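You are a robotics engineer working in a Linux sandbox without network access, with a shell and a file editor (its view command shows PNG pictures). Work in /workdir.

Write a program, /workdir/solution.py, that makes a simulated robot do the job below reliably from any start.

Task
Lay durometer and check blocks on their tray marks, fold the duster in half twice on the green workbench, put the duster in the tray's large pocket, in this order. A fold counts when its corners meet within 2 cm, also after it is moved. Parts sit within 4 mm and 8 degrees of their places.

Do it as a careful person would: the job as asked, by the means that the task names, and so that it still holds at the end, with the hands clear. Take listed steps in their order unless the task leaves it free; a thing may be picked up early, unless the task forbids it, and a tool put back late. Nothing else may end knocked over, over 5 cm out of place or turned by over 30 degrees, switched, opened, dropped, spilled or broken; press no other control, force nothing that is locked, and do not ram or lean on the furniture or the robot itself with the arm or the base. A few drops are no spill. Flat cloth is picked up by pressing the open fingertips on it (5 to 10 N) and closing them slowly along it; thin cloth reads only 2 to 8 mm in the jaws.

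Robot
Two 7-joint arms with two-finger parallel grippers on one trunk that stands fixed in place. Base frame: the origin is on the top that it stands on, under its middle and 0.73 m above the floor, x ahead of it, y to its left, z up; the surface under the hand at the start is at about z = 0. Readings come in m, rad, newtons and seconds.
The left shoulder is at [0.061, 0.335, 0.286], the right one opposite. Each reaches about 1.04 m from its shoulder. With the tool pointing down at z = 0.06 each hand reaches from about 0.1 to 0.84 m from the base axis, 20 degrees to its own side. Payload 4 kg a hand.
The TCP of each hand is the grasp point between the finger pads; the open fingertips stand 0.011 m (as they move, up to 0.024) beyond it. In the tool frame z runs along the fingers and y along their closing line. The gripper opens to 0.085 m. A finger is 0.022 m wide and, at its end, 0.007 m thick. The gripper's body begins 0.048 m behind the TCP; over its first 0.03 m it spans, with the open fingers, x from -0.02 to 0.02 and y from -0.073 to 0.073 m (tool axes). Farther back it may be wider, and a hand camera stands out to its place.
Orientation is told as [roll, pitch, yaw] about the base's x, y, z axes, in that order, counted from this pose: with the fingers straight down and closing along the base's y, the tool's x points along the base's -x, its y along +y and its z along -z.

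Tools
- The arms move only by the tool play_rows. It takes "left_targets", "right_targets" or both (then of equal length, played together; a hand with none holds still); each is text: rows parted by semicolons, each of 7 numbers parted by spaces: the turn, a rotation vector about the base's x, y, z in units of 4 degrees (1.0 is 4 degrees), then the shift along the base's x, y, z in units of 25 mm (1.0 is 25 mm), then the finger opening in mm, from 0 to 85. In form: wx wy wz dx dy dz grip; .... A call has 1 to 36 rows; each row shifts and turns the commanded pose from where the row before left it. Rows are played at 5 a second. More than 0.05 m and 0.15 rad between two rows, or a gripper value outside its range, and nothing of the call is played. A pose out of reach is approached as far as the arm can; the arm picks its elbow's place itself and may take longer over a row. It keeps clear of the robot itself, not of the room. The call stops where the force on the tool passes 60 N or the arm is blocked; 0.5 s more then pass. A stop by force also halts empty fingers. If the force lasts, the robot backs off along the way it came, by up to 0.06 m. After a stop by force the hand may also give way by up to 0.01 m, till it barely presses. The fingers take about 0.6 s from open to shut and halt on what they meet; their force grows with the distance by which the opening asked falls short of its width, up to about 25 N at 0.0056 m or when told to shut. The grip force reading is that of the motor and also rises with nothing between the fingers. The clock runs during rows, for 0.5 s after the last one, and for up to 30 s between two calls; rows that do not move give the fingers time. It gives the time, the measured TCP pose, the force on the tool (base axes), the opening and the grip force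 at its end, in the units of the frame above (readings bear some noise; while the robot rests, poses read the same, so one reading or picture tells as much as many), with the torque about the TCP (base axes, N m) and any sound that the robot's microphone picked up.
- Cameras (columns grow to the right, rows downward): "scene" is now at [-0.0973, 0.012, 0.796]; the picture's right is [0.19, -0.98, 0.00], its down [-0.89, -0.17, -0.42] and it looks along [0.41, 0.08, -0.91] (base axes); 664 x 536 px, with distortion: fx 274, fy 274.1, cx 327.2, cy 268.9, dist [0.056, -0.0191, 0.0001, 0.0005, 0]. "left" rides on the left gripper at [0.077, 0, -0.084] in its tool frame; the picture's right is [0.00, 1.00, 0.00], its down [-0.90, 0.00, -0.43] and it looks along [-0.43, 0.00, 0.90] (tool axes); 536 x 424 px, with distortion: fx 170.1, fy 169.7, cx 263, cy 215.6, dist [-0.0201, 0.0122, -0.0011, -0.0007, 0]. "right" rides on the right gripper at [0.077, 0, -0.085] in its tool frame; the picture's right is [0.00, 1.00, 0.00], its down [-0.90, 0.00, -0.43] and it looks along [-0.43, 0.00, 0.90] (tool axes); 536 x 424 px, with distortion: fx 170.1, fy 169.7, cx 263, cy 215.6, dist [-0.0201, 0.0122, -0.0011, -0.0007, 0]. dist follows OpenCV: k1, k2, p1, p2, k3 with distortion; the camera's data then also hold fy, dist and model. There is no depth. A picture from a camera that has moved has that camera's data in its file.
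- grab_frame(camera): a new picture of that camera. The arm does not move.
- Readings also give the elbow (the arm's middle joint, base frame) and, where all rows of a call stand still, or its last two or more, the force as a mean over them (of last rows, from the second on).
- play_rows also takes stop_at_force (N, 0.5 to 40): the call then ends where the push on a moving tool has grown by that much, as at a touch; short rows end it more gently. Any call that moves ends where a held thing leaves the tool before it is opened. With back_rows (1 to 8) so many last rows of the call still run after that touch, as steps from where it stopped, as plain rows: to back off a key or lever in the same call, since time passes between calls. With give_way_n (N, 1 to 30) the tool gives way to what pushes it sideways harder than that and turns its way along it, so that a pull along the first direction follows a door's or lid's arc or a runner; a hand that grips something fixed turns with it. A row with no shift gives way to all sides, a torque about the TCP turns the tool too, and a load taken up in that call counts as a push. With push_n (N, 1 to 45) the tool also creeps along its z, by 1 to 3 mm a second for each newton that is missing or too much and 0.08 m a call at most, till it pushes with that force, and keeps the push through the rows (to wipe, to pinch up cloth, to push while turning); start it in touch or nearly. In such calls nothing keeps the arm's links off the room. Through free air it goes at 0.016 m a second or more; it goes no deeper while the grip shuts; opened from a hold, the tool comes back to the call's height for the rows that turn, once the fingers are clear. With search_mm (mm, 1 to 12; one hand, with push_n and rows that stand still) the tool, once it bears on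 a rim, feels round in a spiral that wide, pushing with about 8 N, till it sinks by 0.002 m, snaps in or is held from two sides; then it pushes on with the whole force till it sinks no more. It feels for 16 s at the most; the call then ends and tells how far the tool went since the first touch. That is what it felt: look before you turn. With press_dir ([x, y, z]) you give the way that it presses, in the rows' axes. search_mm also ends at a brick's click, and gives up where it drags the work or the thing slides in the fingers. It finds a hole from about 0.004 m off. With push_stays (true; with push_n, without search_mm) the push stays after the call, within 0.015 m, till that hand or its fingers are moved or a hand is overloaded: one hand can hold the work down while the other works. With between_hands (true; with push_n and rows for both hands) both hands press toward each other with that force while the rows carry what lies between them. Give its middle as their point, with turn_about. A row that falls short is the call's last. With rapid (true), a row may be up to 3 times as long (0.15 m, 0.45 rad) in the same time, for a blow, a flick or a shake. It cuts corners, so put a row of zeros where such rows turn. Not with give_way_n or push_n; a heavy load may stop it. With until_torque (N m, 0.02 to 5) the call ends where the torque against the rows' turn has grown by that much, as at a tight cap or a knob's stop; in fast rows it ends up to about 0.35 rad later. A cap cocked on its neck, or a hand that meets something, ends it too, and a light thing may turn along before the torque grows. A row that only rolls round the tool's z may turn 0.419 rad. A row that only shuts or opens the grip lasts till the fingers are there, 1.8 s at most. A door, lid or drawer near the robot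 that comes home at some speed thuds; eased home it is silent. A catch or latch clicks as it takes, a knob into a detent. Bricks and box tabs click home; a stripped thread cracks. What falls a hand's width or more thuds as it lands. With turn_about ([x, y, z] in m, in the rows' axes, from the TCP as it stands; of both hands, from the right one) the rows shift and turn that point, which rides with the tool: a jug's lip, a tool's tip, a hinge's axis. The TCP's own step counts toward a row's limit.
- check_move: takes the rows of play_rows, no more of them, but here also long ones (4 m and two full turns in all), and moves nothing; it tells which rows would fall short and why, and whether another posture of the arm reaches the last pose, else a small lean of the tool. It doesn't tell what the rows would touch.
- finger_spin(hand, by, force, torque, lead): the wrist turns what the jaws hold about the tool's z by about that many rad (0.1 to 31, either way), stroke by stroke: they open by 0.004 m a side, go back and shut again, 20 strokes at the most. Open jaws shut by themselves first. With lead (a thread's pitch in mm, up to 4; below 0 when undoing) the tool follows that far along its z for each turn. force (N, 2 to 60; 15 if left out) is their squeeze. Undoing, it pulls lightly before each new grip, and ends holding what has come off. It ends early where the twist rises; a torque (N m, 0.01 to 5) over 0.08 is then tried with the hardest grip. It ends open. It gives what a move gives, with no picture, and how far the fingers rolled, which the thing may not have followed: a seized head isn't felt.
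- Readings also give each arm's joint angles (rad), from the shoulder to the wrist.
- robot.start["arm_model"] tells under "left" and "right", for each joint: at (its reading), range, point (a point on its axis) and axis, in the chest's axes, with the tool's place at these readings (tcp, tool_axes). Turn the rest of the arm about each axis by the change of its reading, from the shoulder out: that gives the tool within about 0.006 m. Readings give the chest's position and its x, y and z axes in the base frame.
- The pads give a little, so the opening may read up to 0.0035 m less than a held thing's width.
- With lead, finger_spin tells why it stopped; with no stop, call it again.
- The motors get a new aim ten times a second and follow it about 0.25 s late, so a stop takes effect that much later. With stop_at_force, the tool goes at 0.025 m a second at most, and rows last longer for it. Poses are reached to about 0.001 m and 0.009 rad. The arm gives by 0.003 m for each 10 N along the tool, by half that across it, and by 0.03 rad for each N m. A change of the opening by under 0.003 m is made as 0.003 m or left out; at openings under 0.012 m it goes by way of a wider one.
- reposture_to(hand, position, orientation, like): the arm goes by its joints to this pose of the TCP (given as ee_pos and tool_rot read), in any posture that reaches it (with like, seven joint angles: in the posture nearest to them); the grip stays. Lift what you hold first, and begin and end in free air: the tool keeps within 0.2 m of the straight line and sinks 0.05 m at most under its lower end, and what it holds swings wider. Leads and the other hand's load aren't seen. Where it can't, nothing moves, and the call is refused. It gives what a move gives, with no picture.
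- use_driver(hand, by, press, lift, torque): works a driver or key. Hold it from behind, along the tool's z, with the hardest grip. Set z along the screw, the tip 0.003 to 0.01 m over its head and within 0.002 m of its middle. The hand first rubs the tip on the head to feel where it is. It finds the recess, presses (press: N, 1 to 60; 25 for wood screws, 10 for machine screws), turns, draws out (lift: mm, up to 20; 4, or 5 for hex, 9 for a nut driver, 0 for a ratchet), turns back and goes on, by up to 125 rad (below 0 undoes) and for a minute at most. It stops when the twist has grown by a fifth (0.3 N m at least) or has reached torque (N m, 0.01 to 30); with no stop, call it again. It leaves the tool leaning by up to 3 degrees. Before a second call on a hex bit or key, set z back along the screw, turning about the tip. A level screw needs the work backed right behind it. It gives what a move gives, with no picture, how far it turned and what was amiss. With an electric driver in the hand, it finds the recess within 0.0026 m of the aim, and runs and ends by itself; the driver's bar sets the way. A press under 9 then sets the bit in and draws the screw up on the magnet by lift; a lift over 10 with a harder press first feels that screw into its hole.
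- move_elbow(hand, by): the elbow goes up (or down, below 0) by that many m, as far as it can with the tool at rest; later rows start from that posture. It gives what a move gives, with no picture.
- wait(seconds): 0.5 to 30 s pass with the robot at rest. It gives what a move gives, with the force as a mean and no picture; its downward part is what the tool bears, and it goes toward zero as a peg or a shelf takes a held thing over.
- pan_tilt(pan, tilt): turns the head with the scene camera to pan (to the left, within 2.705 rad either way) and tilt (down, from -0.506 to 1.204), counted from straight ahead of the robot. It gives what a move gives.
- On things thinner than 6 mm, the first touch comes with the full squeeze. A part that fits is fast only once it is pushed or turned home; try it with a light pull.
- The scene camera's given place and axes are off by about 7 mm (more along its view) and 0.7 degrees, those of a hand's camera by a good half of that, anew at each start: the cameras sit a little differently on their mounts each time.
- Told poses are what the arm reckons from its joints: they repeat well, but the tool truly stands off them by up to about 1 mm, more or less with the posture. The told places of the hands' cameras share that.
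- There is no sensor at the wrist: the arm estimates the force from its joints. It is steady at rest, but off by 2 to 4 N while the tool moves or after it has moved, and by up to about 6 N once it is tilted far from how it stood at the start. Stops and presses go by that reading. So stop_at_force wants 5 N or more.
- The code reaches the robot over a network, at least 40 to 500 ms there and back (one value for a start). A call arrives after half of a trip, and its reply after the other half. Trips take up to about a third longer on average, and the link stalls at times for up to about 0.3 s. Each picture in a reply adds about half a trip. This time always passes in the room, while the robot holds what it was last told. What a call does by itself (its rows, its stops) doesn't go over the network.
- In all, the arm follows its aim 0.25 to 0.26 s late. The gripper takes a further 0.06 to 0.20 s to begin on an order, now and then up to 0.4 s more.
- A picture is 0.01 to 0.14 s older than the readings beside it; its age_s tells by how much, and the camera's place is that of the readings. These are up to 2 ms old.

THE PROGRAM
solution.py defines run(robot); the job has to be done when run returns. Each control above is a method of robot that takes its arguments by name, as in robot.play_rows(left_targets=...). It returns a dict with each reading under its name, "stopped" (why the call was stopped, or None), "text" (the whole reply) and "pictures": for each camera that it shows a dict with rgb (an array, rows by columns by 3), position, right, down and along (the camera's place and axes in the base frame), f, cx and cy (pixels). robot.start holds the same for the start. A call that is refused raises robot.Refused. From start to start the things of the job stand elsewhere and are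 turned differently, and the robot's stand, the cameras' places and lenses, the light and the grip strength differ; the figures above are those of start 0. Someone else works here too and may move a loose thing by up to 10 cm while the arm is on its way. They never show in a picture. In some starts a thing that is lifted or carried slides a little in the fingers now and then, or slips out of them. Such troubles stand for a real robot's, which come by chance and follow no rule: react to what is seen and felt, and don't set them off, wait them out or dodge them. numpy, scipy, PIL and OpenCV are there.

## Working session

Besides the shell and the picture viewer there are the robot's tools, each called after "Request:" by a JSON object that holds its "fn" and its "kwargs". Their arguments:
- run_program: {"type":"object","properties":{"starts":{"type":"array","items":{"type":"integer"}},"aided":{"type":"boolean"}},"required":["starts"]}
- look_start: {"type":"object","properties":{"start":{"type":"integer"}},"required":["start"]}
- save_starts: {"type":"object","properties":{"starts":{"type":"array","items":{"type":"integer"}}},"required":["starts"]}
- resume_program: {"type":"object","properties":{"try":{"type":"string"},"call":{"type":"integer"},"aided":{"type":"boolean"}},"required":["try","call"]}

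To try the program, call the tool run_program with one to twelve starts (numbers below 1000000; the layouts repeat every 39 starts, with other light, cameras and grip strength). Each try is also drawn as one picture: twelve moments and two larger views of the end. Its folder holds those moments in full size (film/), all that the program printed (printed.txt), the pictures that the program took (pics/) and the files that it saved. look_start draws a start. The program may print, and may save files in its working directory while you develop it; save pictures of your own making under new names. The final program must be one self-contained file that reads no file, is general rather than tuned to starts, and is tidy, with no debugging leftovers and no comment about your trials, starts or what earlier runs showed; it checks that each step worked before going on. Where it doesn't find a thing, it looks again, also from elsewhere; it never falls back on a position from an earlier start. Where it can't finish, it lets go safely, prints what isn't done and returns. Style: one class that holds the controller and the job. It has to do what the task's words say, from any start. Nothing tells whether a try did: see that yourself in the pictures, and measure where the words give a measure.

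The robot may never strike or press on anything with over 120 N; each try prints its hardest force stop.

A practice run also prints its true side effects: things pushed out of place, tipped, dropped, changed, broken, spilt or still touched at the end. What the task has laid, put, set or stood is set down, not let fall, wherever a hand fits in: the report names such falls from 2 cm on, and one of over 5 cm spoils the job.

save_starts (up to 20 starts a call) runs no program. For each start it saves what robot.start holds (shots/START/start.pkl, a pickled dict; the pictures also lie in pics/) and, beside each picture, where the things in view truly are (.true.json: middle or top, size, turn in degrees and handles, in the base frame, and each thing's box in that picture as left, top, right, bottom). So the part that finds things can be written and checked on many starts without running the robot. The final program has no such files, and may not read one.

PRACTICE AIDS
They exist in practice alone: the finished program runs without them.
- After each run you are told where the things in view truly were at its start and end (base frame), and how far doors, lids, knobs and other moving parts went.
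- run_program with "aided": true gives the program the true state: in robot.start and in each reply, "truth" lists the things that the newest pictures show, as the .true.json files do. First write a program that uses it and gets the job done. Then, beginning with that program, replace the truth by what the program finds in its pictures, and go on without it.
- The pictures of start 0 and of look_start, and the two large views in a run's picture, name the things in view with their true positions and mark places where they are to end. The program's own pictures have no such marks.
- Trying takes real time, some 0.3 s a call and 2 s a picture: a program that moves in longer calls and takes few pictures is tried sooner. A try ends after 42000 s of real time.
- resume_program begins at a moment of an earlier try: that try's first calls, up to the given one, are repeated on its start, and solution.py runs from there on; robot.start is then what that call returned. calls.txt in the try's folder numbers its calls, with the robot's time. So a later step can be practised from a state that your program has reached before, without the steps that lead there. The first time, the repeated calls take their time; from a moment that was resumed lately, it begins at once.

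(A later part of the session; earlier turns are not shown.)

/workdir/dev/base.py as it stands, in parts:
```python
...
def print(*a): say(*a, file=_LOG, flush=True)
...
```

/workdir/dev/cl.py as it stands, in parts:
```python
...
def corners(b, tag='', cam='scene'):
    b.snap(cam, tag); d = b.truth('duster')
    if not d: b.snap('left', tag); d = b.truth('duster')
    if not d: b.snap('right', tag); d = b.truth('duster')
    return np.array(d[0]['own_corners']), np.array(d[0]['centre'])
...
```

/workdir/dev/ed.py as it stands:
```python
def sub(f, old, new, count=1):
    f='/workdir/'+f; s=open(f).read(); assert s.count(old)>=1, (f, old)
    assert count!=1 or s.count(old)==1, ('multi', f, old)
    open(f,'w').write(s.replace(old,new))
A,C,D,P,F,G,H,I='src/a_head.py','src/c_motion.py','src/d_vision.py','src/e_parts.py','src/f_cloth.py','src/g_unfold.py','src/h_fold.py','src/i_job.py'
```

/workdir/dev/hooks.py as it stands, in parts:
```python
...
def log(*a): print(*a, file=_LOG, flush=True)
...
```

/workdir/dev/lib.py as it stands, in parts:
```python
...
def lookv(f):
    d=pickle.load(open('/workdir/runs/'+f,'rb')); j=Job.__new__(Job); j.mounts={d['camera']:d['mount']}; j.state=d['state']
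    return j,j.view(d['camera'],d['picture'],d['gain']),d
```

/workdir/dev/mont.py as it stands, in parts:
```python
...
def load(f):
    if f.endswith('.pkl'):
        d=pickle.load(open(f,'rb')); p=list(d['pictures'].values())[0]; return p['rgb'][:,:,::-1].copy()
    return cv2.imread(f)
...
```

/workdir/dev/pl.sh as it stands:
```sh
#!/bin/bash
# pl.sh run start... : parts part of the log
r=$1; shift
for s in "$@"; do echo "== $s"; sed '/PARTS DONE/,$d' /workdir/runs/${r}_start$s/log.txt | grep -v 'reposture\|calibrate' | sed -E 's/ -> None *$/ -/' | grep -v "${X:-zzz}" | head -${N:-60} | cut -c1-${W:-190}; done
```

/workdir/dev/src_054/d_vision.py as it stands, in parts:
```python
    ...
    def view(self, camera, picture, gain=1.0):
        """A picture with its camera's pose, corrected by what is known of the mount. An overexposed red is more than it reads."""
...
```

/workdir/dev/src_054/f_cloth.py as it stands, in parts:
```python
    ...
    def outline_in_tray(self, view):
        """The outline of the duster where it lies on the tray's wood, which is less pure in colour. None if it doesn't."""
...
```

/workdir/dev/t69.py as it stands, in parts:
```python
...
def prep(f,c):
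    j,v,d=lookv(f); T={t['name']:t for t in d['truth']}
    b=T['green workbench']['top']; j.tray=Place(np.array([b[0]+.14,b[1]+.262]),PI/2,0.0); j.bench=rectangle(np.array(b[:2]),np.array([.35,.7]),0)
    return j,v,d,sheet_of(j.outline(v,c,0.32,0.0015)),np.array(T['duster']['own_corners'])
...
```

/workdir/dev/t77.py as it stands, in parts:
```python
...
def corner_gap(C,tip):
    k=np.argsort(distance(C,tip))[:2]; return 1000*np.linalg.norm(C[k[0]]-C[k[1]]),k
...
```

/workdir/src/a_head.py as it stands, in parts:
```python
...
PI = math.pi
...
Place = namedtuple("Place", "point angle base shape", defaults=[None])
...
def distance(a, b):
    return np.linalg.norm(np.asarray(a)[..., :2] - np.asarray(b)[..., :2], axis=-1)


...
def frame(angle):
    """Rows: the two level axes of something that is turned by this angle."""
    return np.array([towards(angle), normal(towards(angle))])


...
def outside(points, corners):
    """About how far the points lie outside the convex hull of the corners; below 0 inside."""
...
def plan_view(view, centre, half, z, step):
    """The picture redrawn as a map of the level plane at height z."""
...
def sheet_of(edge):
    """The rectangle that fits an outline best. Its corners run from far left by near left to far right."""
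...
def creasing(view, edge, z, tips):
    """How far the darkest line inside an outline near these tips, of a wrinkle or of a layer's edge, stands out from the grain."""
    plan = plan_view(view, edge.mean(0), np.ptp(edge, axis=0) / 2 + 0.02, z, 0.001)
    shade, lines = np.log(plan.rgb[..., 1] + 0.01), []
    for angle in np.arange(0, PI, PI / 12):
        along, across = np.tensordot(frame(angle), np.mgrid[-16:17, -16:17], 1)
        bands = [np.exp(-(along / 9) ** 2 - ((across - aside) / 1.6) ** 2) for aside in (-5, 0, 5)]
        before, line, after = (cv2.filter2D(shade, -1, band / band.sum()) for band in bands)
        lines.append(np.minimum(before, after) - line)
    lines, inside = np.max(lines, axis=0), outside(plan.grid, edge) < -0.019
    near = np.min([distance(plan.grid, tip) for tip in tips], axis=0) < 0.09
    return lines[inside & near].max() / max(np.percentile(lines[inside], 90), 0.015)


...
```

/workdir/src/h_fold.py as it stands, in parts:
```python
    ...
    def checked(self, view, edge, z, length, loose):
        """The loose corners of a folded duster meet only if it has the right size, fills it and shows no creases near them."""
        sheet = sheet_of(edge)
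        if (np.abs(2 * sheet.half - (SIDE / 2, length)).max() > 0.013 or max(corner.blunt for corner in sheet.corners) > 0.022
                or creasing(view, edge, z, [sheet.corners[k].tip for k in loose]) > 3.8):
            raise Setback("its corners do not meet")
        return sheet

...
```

View /workdir/v/a.png

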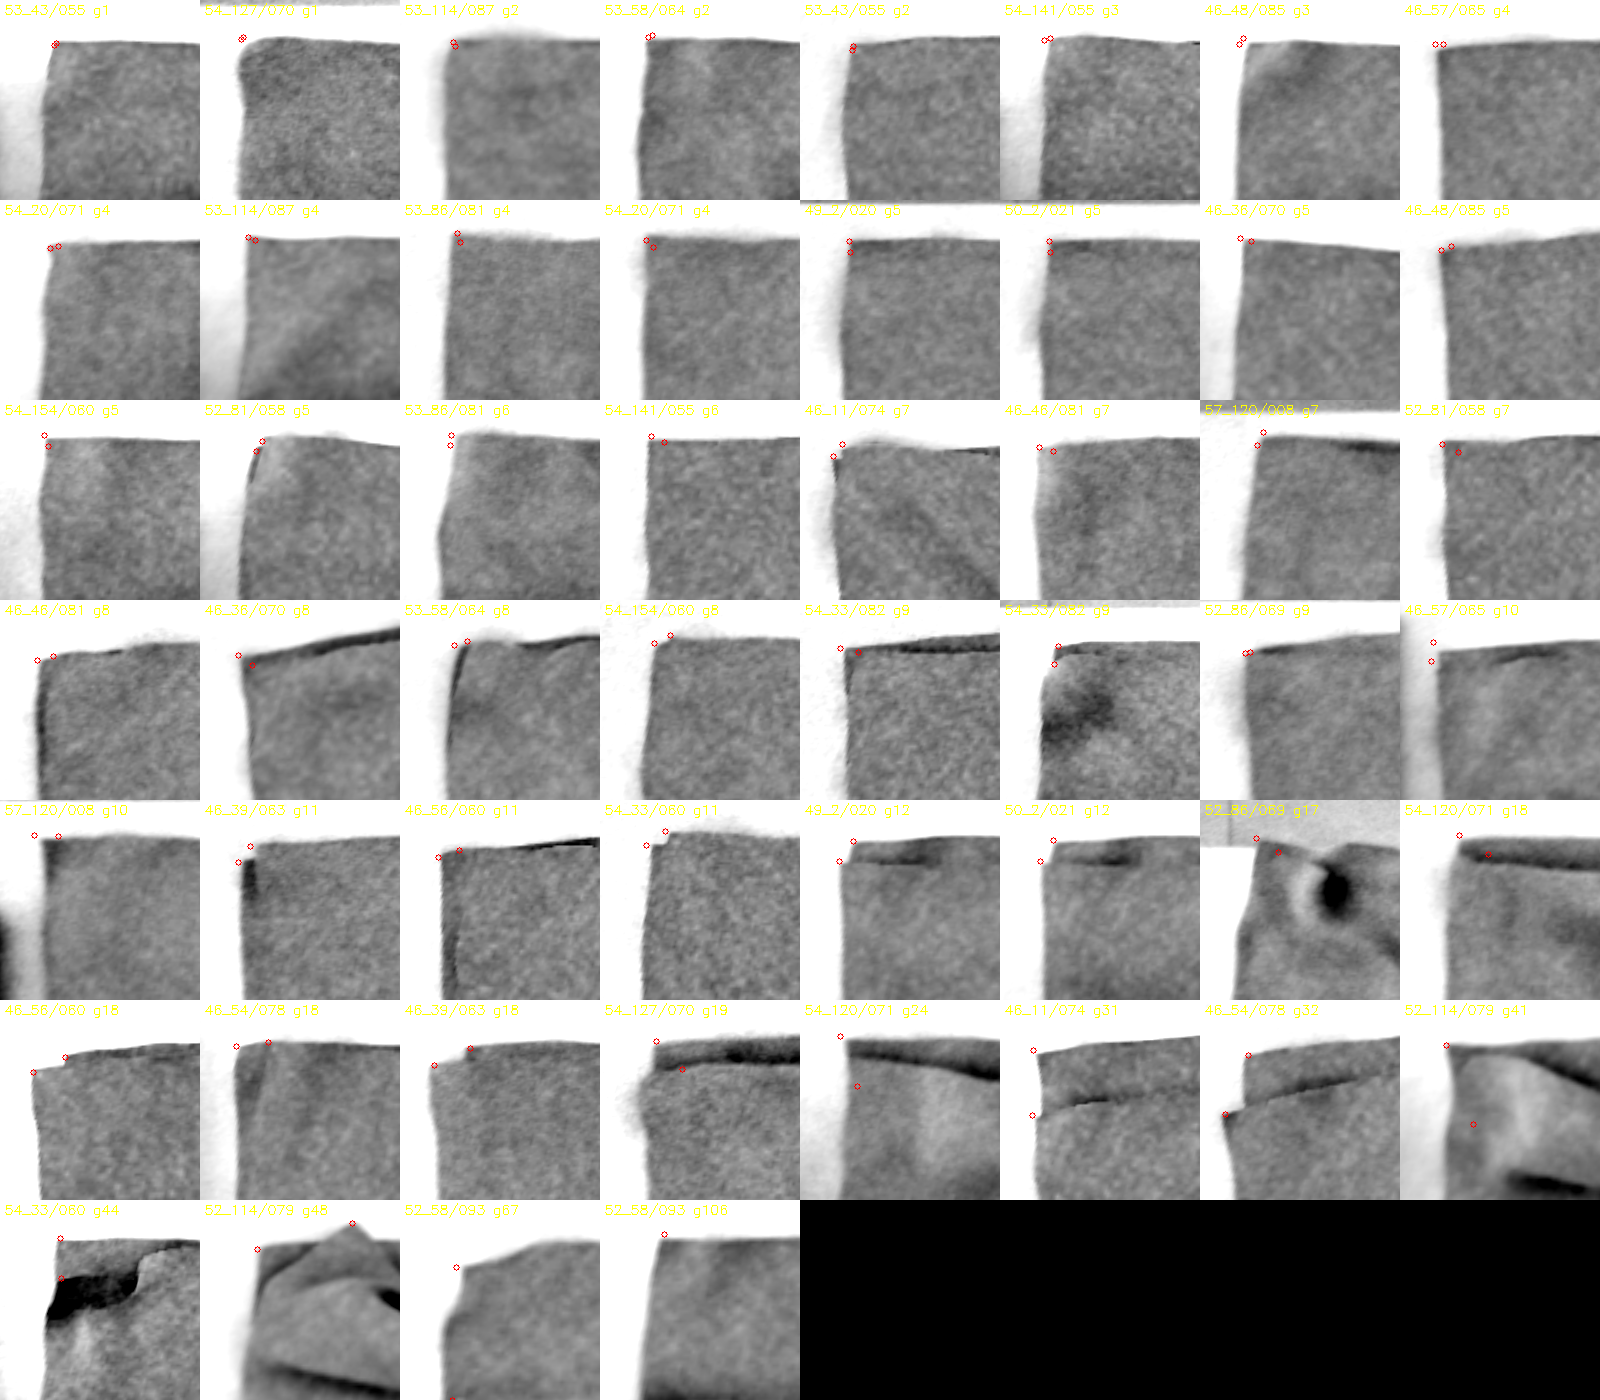

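```bash
cd /workdir/dev; cat > t78.py <<'E'
from t77 import *
def lines_of(view, edge, z):
    plan = plan_view(view, edge.mean(0), np.ptp(edge, axis=0) / 2 + 0.02, z, 0.001)
    shade, depth, lines = np.log(plan.rgb[..., 1] + 0.01), -outside(plan.grid, edge), []
    shade = np.minimum(shade, np.percentile(shade[depth > 0.005], 70))
    for angle in np.arange(0, PI, PI / 12):
        along, across = np.tensordot(frame(angle), np.mgrid[-16:17, -16:17], 1)
        bands = [np.exp(-(along / 9) ** 2 - ((across - aside) / 1.6) ** 2) for aside in (-5, 0, 5)]
        before, line, after = (cv2.filter2D(shade, -1, band / band.sum()) for band in bands)
        lines.append(np.minimum(before, after) - line)
    return plan, np.max(lines, axis=0), depth
R=[]
for f,c,g,w,h in V:
    j,v,d,s,C=prep(f,c); plan,lines,depth=lines_of(v,s.edge,0.001)
    grain=np.percentile(lines[depth>0.019],90)
    for k in ((0,3) if h>300 else (1,)):
        tip=s.corners[k].tip
        if distance(C,tip).min()>0.05: continue
        gap=corner_gap(C,tip)[0] if h>300 else g
        near=distance(plan.grid,tip)
        R.append((h>300,gap,f.replace('start','').replace('look_','')[1:-4],creasing(v,s.edge,0.001,[tip]),grain,[lines[(depth>a)&(near<r)].max() for a,r in ((.009,.06),(.011,.06),(.011,.09),(.019,.09))]))
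for r in sorted(R): print('S' if r[0] else 'P','%3d'%r[1],r[2].ljust(11),'old %.1f'%r[3],'grain %.3f'%r[4],' '.join('%.3f'%x for x in r[5]))
E
python3 t78.py
```

```text
P   7 53_58/071   old 1.9 grain 0.016 0.040 0.033 0.037 0.033
P   8 55_141/004  old 1.7 grain 0.016 0.036 0.032 0.037 0.033
P   8 56_141/004  old 2.1 grain 0.015 0.032 0.031 0.037 0.037
P   9 53_114/094  old 1.9 grain 0.015 0.034 0.032 0.036 0.032
P   9 54_154/067  old 1.9 grain 0.017 0.038 0.038 0.044 0.039
P  10 52_81/065   old 2.5 grain 0.015 0.043 0.043 0.048 0.045
P  10 54_33/089   old 2.0 grain 0.018 0.044 0.044 0.044 0.042
P  12 53_43/062   old 2.6 grain 0.014 0.043 0.043 0.046 0.043
P  12 53_86/088   old 2.1 grain 0.012 0.039 0.032 0.033 0.032
P  13 51_2/029    old 2.3 grain 0.015 0.027 0.027 0.040 0.040
P  18 54_20/078   old 1.9 grain 0.017 0.049 0.044 0.049 0.036
P  19 54_141/062  old 9.7 grain 0.021 0.062 0.042 0.222 0.222
P  26 54_127/077  old 2.6 grain 0.018 0.055 0.053 0.053 0.053
P  28 54_120/078  old 3.0 grain 0.013 0.059 0.046 0.046 0.046
P  73 52_114/090  old 4.1 grain 0.024 0.084 0.084 0.098 0.098
S   1 53_43/055   old 1.7 grain 0.013 0.013 0.013 0.015 0.015
S   1 54_127/070  old 1.9 grain 0.016 0.025 0.025 0.030 0.030
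S   2 53_114/087  old 2.5 grain 0.011 0.036 0.036 0.036 0.036
S   2 53_58/064   old 2.2 grain 0.013 0.030 0.026 0.026 0.026
S   2 53_43/055   old 2.1 grain 0.013 0.026 0.026 0.026 0.026
S   3 54_141/055  old 2.2 grain 0.015 0.025 0.021 0.021 0.020
S   3 46_48/085   old 1.9 grain 0.013 0.024 0.024 0.028 0.028
S   4 46_57/065   old 2.2 grain 0.013 0.028 0.028 0.028 0.028
S   4 54_20/071   old 2.1 grain 0.013 0.020 0.020 0.031 0.031
S   4 53_114/087  old 1.9 grain 0.011 0.005 0.005 0.028 0.019
S   4 53_86/081   old 2.4 grain 0.013 0.015 0.015 0.025 0.025
S   4 54_20/071   old 2.0 grain 0.013 0.027 0.027 0.027 0.027
S   5 49_2/020    old 1.7 grain 0.012 0.017 0.016 0.024 0.016
S   5 50_2/021    old 2.0 grain 0.013 0.015 0.013 0.024 0.014
S   5 46_36/070   old 2.8 grain 0.013 0.009 0.007 0.017 0.017
S   5 46_48/085   old 1.8 grain 0.013 0.020 0.020 0.024 0.024
S   5 54_154/060  old 1.7 grain 0.015 0.022 0.022 0.029 0.029
S   5 52_81/058   old 1.9 grain 0.014 0.030 0.030 0.030 0.030
S   6 53_86/081   old 1.9 grain 0.013 0.023 0.023 0.028 0.022
S   6 54_141/055  old 2.0 grain 0.015 0.017 0.017 0.029 0.023
S   7 46_11/074   old 1.8 grain 0.017 0.025 0.025 0.032 0.032
S   7 46_46/081   old 2.1 grain 0.015 0.036 0.036 0.036 0.036
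S   7 57_120/008  old 2.0 grain 0.012 0.024 0.024 0.025 0.025
S   7 52_81/058   old 1.9 grain 0.014 0.025 0.025 0.025 0.025
S   8 46_46/081   old 2.1 grain 0.015 0.028 0.028 0.029 0.029
S   8 46_36/070   old 1.9 grain 0.013 0.028 0.028 0.028 0.028
S   8 53_58/064   old 2.1 grain 0.013 0.028 0.027 0.027 0.024
S   8 54_154/060  old 1.9 grain 0.015 0.024 0.024 0.028 0.024
S   9 54_33/082   old 2.0 grain 0.016 0.020 0.020 0.021 0.021
S   9 54_33/082   old 2.5 grain 0.016 0.049 0.049 0.049 0.049
S   9 52_86/069   old 1.9 grain 0.013 0.029 0.029 0.029 0.025
S  10 46_57/065   old 2.1 grain 0.013 0.029 0.020 0.021 0.020
S  10 57_120/008  old 1.7 grain 0.012 0.030 0.028 0.028 0.019
S  11 46_39/063   old 1.9 grain 0.014 0.040 0.026 0.026 0.023
S  11 46_56/060   old 1.6 grain 0.016 0.021 0.021 0.029 0.029
S  11 54_33/060   old 1.8 grain 0.018 0.018 0.017 0.023 0.023
S  12 49_2/020    old 1.8 grain 0.012 0.103 0.075 0.075 0.025
S  12 50_2/021    old 2.0 grain 0.013 0.120 0.120 0.120 0.027
S  17 52_86/069   old 9.0 grain 0.013 0.136 0.136 0.136 0.136
S  18 54_120/071  old 2.6 grain 0.014 0.128 0.124 0.124 0.042
S  18 46_56/060   old 1.8 grain 0.016 0.038 0.027 0.027 0.027
S  18 46_54/078   old 2.2 grain 0.014 0.060 0.052 0.052 0.031
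S  18 46_39/063   old 1.6 grain 0.014 0.033 0.028 0.028 0.026
S  19 54_127/070  old 1.9 grain 0.016 0.137 0.109 0.145 0.035
S  24 54_120/071  old 3.6 grain 0.014 0.131 0.131 0.145 0.057
S  31 46_11/074   old 6.3 grain 0.017 0.116 0.116 0.116 0.116
S  32 46_54/078   old 7.0 grain 0.014 0.122 0.122 0.122 0.122
S  41 52_114/079  old 7.2 grain 0.020 0.110 0.110 0.148 0.148
S  44 54_33/060   old 5.3 grain 0.018 0.115 0.115 0.115 0.115
S  48 52_114/079  old 14.4 grain 0.020 0.112 0.109 0.298 0.298
S  67 52_58/093   old 2.0 grain 0.012 0.039 0.034 0.044 0.028
S 106 52_58/093   old 6.4 grain 0.012 0.031 0.031 0.098 0.098
```

```bash
cd /workdir/dev; python3 - <<'E'
from ed import *
sub(A,'''    shade, lines = np.log(plan.rgb[..., 1] + 0.01), []
''','''    shade, inside, lines = np.log(plan.rgb[..., 1] + 0.01), outside(plan.grid, edge) < -0.011, []
    shade = np.minimum(shade, np.percentile(shade[inside], 70))
''')
sub(A,'''    lines, inside = np.max(lines, axis=0), outside(plan.grid, edge) < -0.019
    near = np.min([distance(plan.grid, tip) for tip in tips], axis=0) < 0.09
    return lines[inside & near].max() / max(np.percentile(lines[inside], 90), 0.015)''','''    lines, near = np.max(lines, axis=0), np.min([distance(plan.grid, tip) for tip in tips], axis=0) < 0.09
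    return lines[inside & near].max() / max(np.percentile(lines[inside], 90), 0.018)''')
sub(H,"for k in loose]) > 3.8)","for k in loose]) > 4.0)")
E
cat > t79.py <<'E'
from t77 import *
out=[]
for f,c,g,w,h in V:
    j,v,d,s,C=prep(f,c); out.append((g,'S' if h>300 else 'P',creasing(v,s.edge,0.001,[s.corners[k].tip for k in ((0,3) if h>300 else (1,))])))
print(' '.join('%s%d:%.1f'%(b,a,c) for a,b,c in sorted(out)))
for run in sorted(glob.glob('/workdir/runs/05[2-9]_start*')+glob.glob('/workdir/runs/0[67]*_start*')):
    for l in open(run+'/log.txt'):
        m=re.match(r'\d+ outline_in_tray \[view(\d+)\] -> E.*max (\d+)',l)
        if m:
            j,v,d=lookv(run[14:]+'/look_%03d.pkl'%int(m[1])); T={t['name']:t for t in d['truth']}
            j.tray=Place(np.array(T['wooden kit tray']['centre'][:2]),PI/2,0.0); e=j.outline_in_tray(v); s=sheet_of(e)
            print(run[14:],m[2],'%.1f'%creasing(v,e,0.015,[s.corners[0].tip]))
E
python3 t79.py
```

```text
S2:1.4 S4:1.7 S4:2.0 S5:1.6 S6:1.5 S6:1.6 P7:2.1 S7:1.7 P8:2.0 P8:2.1 S8:1.5 S8:1.6 S8:1.6 S8:2.0 P9:2.0 P9:2.4 S9:2.7 P10:2.4 P10:2.7 S10:1.6 S10:1.6 P12:1.8 P12:2.5 S12:4.1 S12:6.7 P13:2.2 S17:7.5 P18:2.7 S18:1.5 S18:1.6 P19:10.7 S19:8.0 P22:2.7 S24:8.1 P26:2.9 P27:4.3 P28:2.3 P28:2.6 S31:6.4 S32:6.8 P40:1.9 S44:6.3 P48:2.6 S48:16.5 S52:2.4 S67:5.4 P73:4.3
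052_start81 12 2.1
053_start43 16 1.2
053_start58 7 1.7
053_start86 10 1.7
054_start120 37 2.0
054_start127 30 2.3
054_start154 4 1.9
054_start20 13 2.4
054_start33 18 1.2
```

```bash
cd /workdir; cat src/[a-y]_*.py > /tmp/all.py; awk 'length>140' /tmp/all.py | wc -l; awk 'length>130' /tmp/all.py | wc -l;  awk 'length>120' /tmp/all.py | wc -l; python3 -m pyflakes /tmp/all.py 2>&1 | head; grep -n '.\{133,\}' src/*.py | cut -c1-220
```

```text
13
42
94
python3.13: No module named pyflakes
src/a_head.py:33:ASKEW = {"durometer": Shape(0.103, 0.026, 0.04, 0.0, 0.004, 0.07, 0.0), **dict.fromkeys(BLOCKS, Shape(0.036, 0.036, 0.04, 0.0, 0.004, 0.03, 0.0))}
src/a_head.py:291:    pointed = all(corner and is_sharp(corner, 1.5) and corner.blunt + rough.blunt < 0.018 for corner, rough in zip((left, right), sheet.corners[::3]))
src/c_motion.py:149:                self.state.update(self.robot.reposture_to(hand=hand, position=position.tolist(), orientation=self.state[hand + "_tool_rot"],
src/e_parts.py:100:        """Takes the part and lifts it a little. If the fingers meet something or close otherwise than they should, it is held askew."""
src/e_parts.py:123:        hold = Hold(hand, name, place.shape, grasp.width, grasp.pitch, offset, wrap(round((place.angle - grasp.yaw) / (PI / 2)) * PI / 2))
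src/e_parts.py:187:        room += [distance(spots, place.point) - SHAPES[name].radius - 0.025 for name, place in self.places.items() if name != hold.name]
src/e_parts.py:259:        place = self.part(self.look_at("left", mark.point, mark.base + 0.085, self.yaw_for("left", mark.point, mark.angle)), name, mark)
src/e_parts.py:267:        places = {name: self.part(view, name, Place(self.in_tray(MARKS[name]), 0.0, RECESS_FLOOR)) for name in ("durometer", "blue")}
src/f_cloth.py:54:            self.travel({hand: self.viewpoint(hand, guess.tip, 0.1, self.corner_yaw(hand, guess)) for hand, guess in guesses.items()})
src/f_cloth.py:77:        self.move({hand: [self.jaws(hand, pinch, pinch.opening if start is None else start, height) for height in (above, min(above, 0.01), -0.001)]
src/f_cloth.py:96:        """Pinches a corner with each of the hands. It does so again where the hold is thin, or is of both layers of a doubled duster."""
src/f_cloth.py:99:            pinches = {hand: Pinch(corner.tip + styles[hand][0] * corner.inward, -corner.inward, self.corner_yaw(hand, corner), styles[hand][1])
src/f_cloth.py:116:            if self.move({hand: [self.jaws(hand, pinch, pinch.opening, height) for height in (0.012, 0.06)] for hand, pinch in pinches.items()}):
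src/f_cloth.py:160:        self.convey(self.held({hand: self.fingertips(hand)[:2] for hand in HANDS}, 0.06), self.held(self.abreast(0.42, y, span), height, yaws))
src/f_cloth.py:178:            stations = [self.held({hand: point + (ahead, 0.0) for hand, point in points.items()}, z) for ahead, z in ((0.08, height), (0.0, 0.02))]
src/f_cloth.py:179:            self.move({hand: [way(self.position(hand) + 0.05 * UP, tilt=self.pose(hand)[4:])] + [station[hand] for station in stations]
src/g_unfold.py:25:        """The right hand lifts the heap by the point of its edge that is liked best and drags it out. Gives the corner that trails."""
src/g_unfold.py:54:        """The left hand takes the trailing corner too, and both lay the duster out. The right hand takes the corner that trails then."""
src/g_unfold.py:74:        self.hang(y, span or 0.2, 0.35, {hand: self.yaw_for(hand, (0.35, y), sense * PI / 4, 2 * PI) for hand, sense in zip(HANDS, (1, -1))})
src/h_fold.py:5:        """Presses on the duster at the spots and takes it along. A station tells where their middle is then, and how far it has turned."""
src/h_fold.py:12:        self.travel({**self.parking("left"), **{hand: self.jaws(hand, pin, opening, 0.045) for hand, pin in pins(middle, 0.0).items()}})
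src/h_fold.py:30:                     for ahead, turn in ((-0.18, 0.3), (-0.2, 0.65), (-0.205, 1.0), (-0.19, 1.3), (-0.17, PI / 2), (beyond, PI / 2))])
src/h_fold.py:38:        """The waypoint of a hand that points in from its own side, with the lower fingertip at this place. It splays so as to reach."""
src/h_fold.py:57:        """Moves the hands beside the bench's edge. The path tells how far they are out from it and in from the duster's sides, how high and how open."""
src/h_fold.py:58:        self.move({hand: [self.sideways(hand, np.array([self.far_edge + CLEARANCE + out, side - SENSE[hand] * inside, z]), SLANT, 0.0, SPLAY, opening)
src/h_fold.py:62:        """Takes the two corners that hang over the bench's far edge by their faces. Fingers that sweep outwards as they rise straighten a drooping hem."""
src/h_fold.py:70:            sides = {hand: self.overhang(hand, guess) for hand, guess in self.abreast(self.far_edge, self.workplace(), width).items()}
src/h_fold.py:84:        """Takes the clamped corners along. A station tells how far beyond the bench's edge they are, how high, and how the hands stand."""
src/h_fold.py:102:        points = {hand: middle + unit(point - middle) * min(distance(point, middle), clamp.span / 2) for hand, point in points.items()}
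src/h_fold.py:103:        self.convey(self.clamped({hand: point - (math.copysign(0.012, excess), 0.0) for hand, point in points.items()}, height + 0.03, *stance),
src/h_fold.py:105:        self.move({hand: [self.sideways(hand, at(point + out * towards(SENSE[hand] * (PI / 2 - stance[2])), height + rise), *stance, opening)
src/h_fold.py:110:        """Hangs the duster up by its far corners, draws its lower half in over the bench's edge, and lays the upper half back onto it."""
src/h_fold.py:153:        self.lay_on(clamp, self.abreast(pocket[0] + SIDE / 4, pocket[1], SIDE / 2), 0.018, POCKET_FLOOR + 0.012, (0.55, 0.0, SPLAY), 24.0)
```

```bash
cd /workdir; N=60 X=zzz dev/pl.sh 054 154 | cut -c1-170 | grep -n "lower\|mark\|seated\|insert\|SETBACK" | head -40; grep -n "blue\|SETBACK" runs/054_start141/log.txt | sed -n '1,40p' | cut -c1-200 | grep -A3 -B8 "does not go"
```

```text
8:49 lower [H(r d 0.00 -3.1) [0.25, 0.03] 0.0000 3.3846] -> -0.0001 
12:70 mark [view14 durometer [0.466, 0.189]] -> P(466.2 188.9 a90.1 z11) held rel [-11.5  -0.2] z -0.0151 yaw -0.1 tilt 0
13:75 lower [H(l d 0.00 0.0) [0.466, 0.189] 0.0110 1.5727] -> 0.0108 
14:77 insert [H(l d 0.00 0.0)] -
16:79 seated [durometer] -> True 
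22:100 lower [H(r y -0.02 -3.1) [0.19, -0.03] 0.0000 3.1623] -> 0.0003 
26:137 mark [view25 yellow [0.466, 0.264]] -> P(466.7 264.1 a89.9 z11) held rel [ 0.3 -0.2] z -0.0231 yaw -0.2 tilt 0
27:141 lower [H(l y 0.00 0.0) [0.467, 0.264] 0.0110 1.5694] -> 0.0109 
28:143 insert [H(l y 0.00 0.0)] -
30:144 seated [yellow] -> True 
36:162 lower [H(r r 0.00 -3.1) [0.52, -0.0] 0.0000 3.8221] -> 0.0001 
40:180 mark [view31 red [0.467, 0.303]] -> P(466.2 302.5 a90.0 z11) held rel [ 0.9 -0.1] z -0.0222 yaw 0.2 tilt 0
41:185 lower [H(l r 0.00 0.0) [0.466, 0.303] 0.0110 1.5708] -> 0.0111 
42:187 insert [H(l r 0.00 0.0)] -
44:188 seated [red] -> True 
50:207 lower [H(r b 0.00 0.0) [0.52, 0.03] 0.0000 1.9634] -> -0.0005 
54:226 mark [view37 blue [0.466, 0.341]] -> P(466.5 339.9 a90.0 z11) held rel [ 1.9 -0.4] z -0.0228 yaw -0.2 tilt 1
55:230 lower [H(l b 0.00 0.0) [0.466, 0.34] 0.0110 1.5710] -> 0.0102 
56:232 insert [H(l b 0.00 0.0)] -
58:233 seated [blue] -> True 
61:236 seated [durometer] -> True 
38:137 part [view30 blue P(389.3 -450.0 a0.0 z0)] -> P(380.0 -435.8 a-130.8 z0) err [-1.   0.2] yaw -0.8 z 0.01 tilt 0
39:137 search [blue] -> P(380.0 -435.8 a-130.8 z0) 
40:139 part [view31 blue P(380.0 -435.8 a-130.8 z0)] -> P(379.9 -435.4 a-131.0 z0) err [-1.1  0.6] yaw -1.0 z 0.01 tilt 0
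41:145 pick [blue P(380.0 -435.8 a-130.8 z0) 0] -> [H(r b 0.00 0.0) False] w 0.0284
44:158 part [view32 blue P(490.0 -0.0 a209.4 z0)] -> P(490.6 -0.3 a-151.5 z0) err [ 0.6 -0.3] yaw -0.5 z 0.01 tilt 0
45:165 pick [blue P(490.0 -0.0 a209.4 z0) 0] -> [H(l b 0.00 0.0) True] w 0.0284
46:170 mark [view33 blue [0.416, 0.391]] -> P(416.8 390.5 a90.0 z11) held rel [-0.4  0.3] z -0.0265 yaw -0.1 tilt 1
48:174 insert [H(l b 0.00 0.0)] SETBACK it does not go into its recess 
51:184 part [view34 blue P(280.0 90.0 a88.8 z0)] -> P(279.9 90.6 a89.7 z0) err [-0.1 -0.4] yaw 0.7 z 0.01 tilt 0
52:189 pick [blue P(280.0 90.0 a88.8 z0) 0] -> [H(l b 0.00 0.0) True] w 0.0288
53:193 mark [view35 blue [0.417, 0.391]] -> P(416.9 390.6 a90.0 z11) held rel [-0.   0.2] z -0.0225 yaw 0.1 tilt 1
```

```bash
cd /workdir/dev; cat > t80.py <<'E'
import pickle,glob,sys
for run in sorted(glob.glob('/workdir/runs/'+sys.argv[1])):
    last=None
    for f in sorted(glob.glob(run+'/look_*.pkl')):
        d=pickle.load(open(f,'rb'))
        for t in d['truth']:
            if t['name']=='wooden kit tray':
                c=(t['centre'][0],t['centre'][1],t['yaw'])
                if c!=last and last: print(run[14:],prev,'->',f[-7:-4],'t',d['state']['t'],last,c)
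                last=c; prev=f[-7:-4]
E
python3 t80.py '05[34]_start*'; sed -n '/PARTS DONE/,$p' ../runs/054_start154/log.txt | cut -c1-210 | head -24
```

```text
054_start154 059 -> 060 t 388.2 (0.36, 0.245, 90.0) (0.359, 0.249, 91.0)
PARTS DONE 240.7 739.6524705886841
244 find_far_edge [] -> None 0.5695 [0.57]
248 outline_in_tray [view44] -> None view44 (476 -128 29) (422 0 24) (378 45 1) (381 -182 4) open 0.31 top 0.061 gaps 21(-44 45 -23) max 67
248 whole_outline [] -> E0.32 view45 (476 -128 29) (422 0 24) (378 45 1) (381 -182 4) open 0.31 top 0.061
253 sheet [[0.39, -0.105]] -> S((367 -91) (206 183) a49 b(8 47 3 21) E0.32) view46 (476 -128 29) (422 0 24) (378 45 1) (381 -182 4) open 0.31 top 0.061 gaps 21(-44 45 -23) max 67
262 gather [{r:Pi(369 -201 y3.05 w52)} {r:-0.0012}] -> None l(419 440 221) w39.9 F[-1, 0, -1] r(370 -200 26) w5.6 F[2, 1, 6]
271 whole_outline [] -> E0.38 view47 (401 -196 1) (388 -87 3) (245 -126 1) (369 -371 1) open 0.37 top 0.052
271 trail [E0.32 ..] -> C(395 -108 in-97 a0 b0) 
277 sheet [[0.382, -0.207] 0.2200] -> S((362 -256) (174 297) a14 b(13 2 30 69) E0.39) view49 (402 -196 1) (388 -87 3) (243 -125 1) (370 -373 1) open 0.39 top 0.042 gaps  max 0
287 gather [{r:Pi(392 -124 y2.78 w52)} {r:-0.0008}] -> None l(419 440 221) w39.9 F[-1, 0, -1] r(393 -124 26) w6.3 F[0, 0, 5]
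296 whole_outline [] -> E0.46 view50 (523 -300 1) (420 -348 24) (276 -122 2) (332 -59 3) open 0.48 top 0.043
296 trail [E0.39 ..] -> C(332 -78 in-85 a0 b0) 
300 examine [{l:C(332 -78 in-85 a0 b0)}] -> {l:C(330 -60 in-98 a92 b1)} view51 (523 -300 1) (421 -348 24) (276 -122 2) (332 -59 3) open 0.48 top 0.043
305 gather [{l:Pi(323 -115 y3.01 w52)} {l:-0.0014}] -> None l(324 -115 25) w2.3 F[0, 1, 2] r(360 -380 44) w2.3 F[0, 1, 0]
312 tauten [0.4300] -> 0.3149 l(420 58 364) w2.3 F[-1, -5, -2] r(421 -263 364) w2.6 F[0, 4, 0]
326 examine [{r:C(460 -138 in-169 a0 b0)}] -> {r:C(460 -138 in179 a88 b1)} view53 (462 -137 1) (356 -195 24) (359 -22 1) (252 54 11) open 0.41 top 0.046
332 gather [{r:Pi(404 -137 y4.70 w52)} {r:-0.0011}] -> None l(250 49 43) w2.3 F[0, 0, -1] r(405 -137 25) w2.0 F[1, 0, 1]
332 drape [C(332 -78 in-85 a0 b0)] -> None 
339 tauten [0.2560] -> 0.2488 l(420 40 375) w2.0 F[-1, -3, -2] r(419 -215 373) w2.0 F[0, 3, -1]
352 sheet [[0.37, -0.087]] -> S((359 -98) (332 330) a-1 b(2 40 2 9) E0.99) view54 (200 -251 18) (520 -257 3) (528 66 5) (245 15 8) open 0.98 top 0.018 gaps  max 0
352 spread_out [] -> {l:[0.526, 0.065] r:[0.517, -0.258]} 
360 shift_sheet [{l:[0.526, 0.065] r:[0.517, -0.258]} 0.0260] -> None 
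362 overhang [left [0.57, 0.078]] -> 0.0728 view55 (269 -252 8) (592 -247 -13) (595 75 -10) (314 19 7) open 0.94 top 0.018
362 overhang [right [0.57, -0.252]] -> -0.2582 view56 (269 -252 8) (592 -247 -13) (595 75 -10) (314 19 7) open 0.94 top 0.018
```

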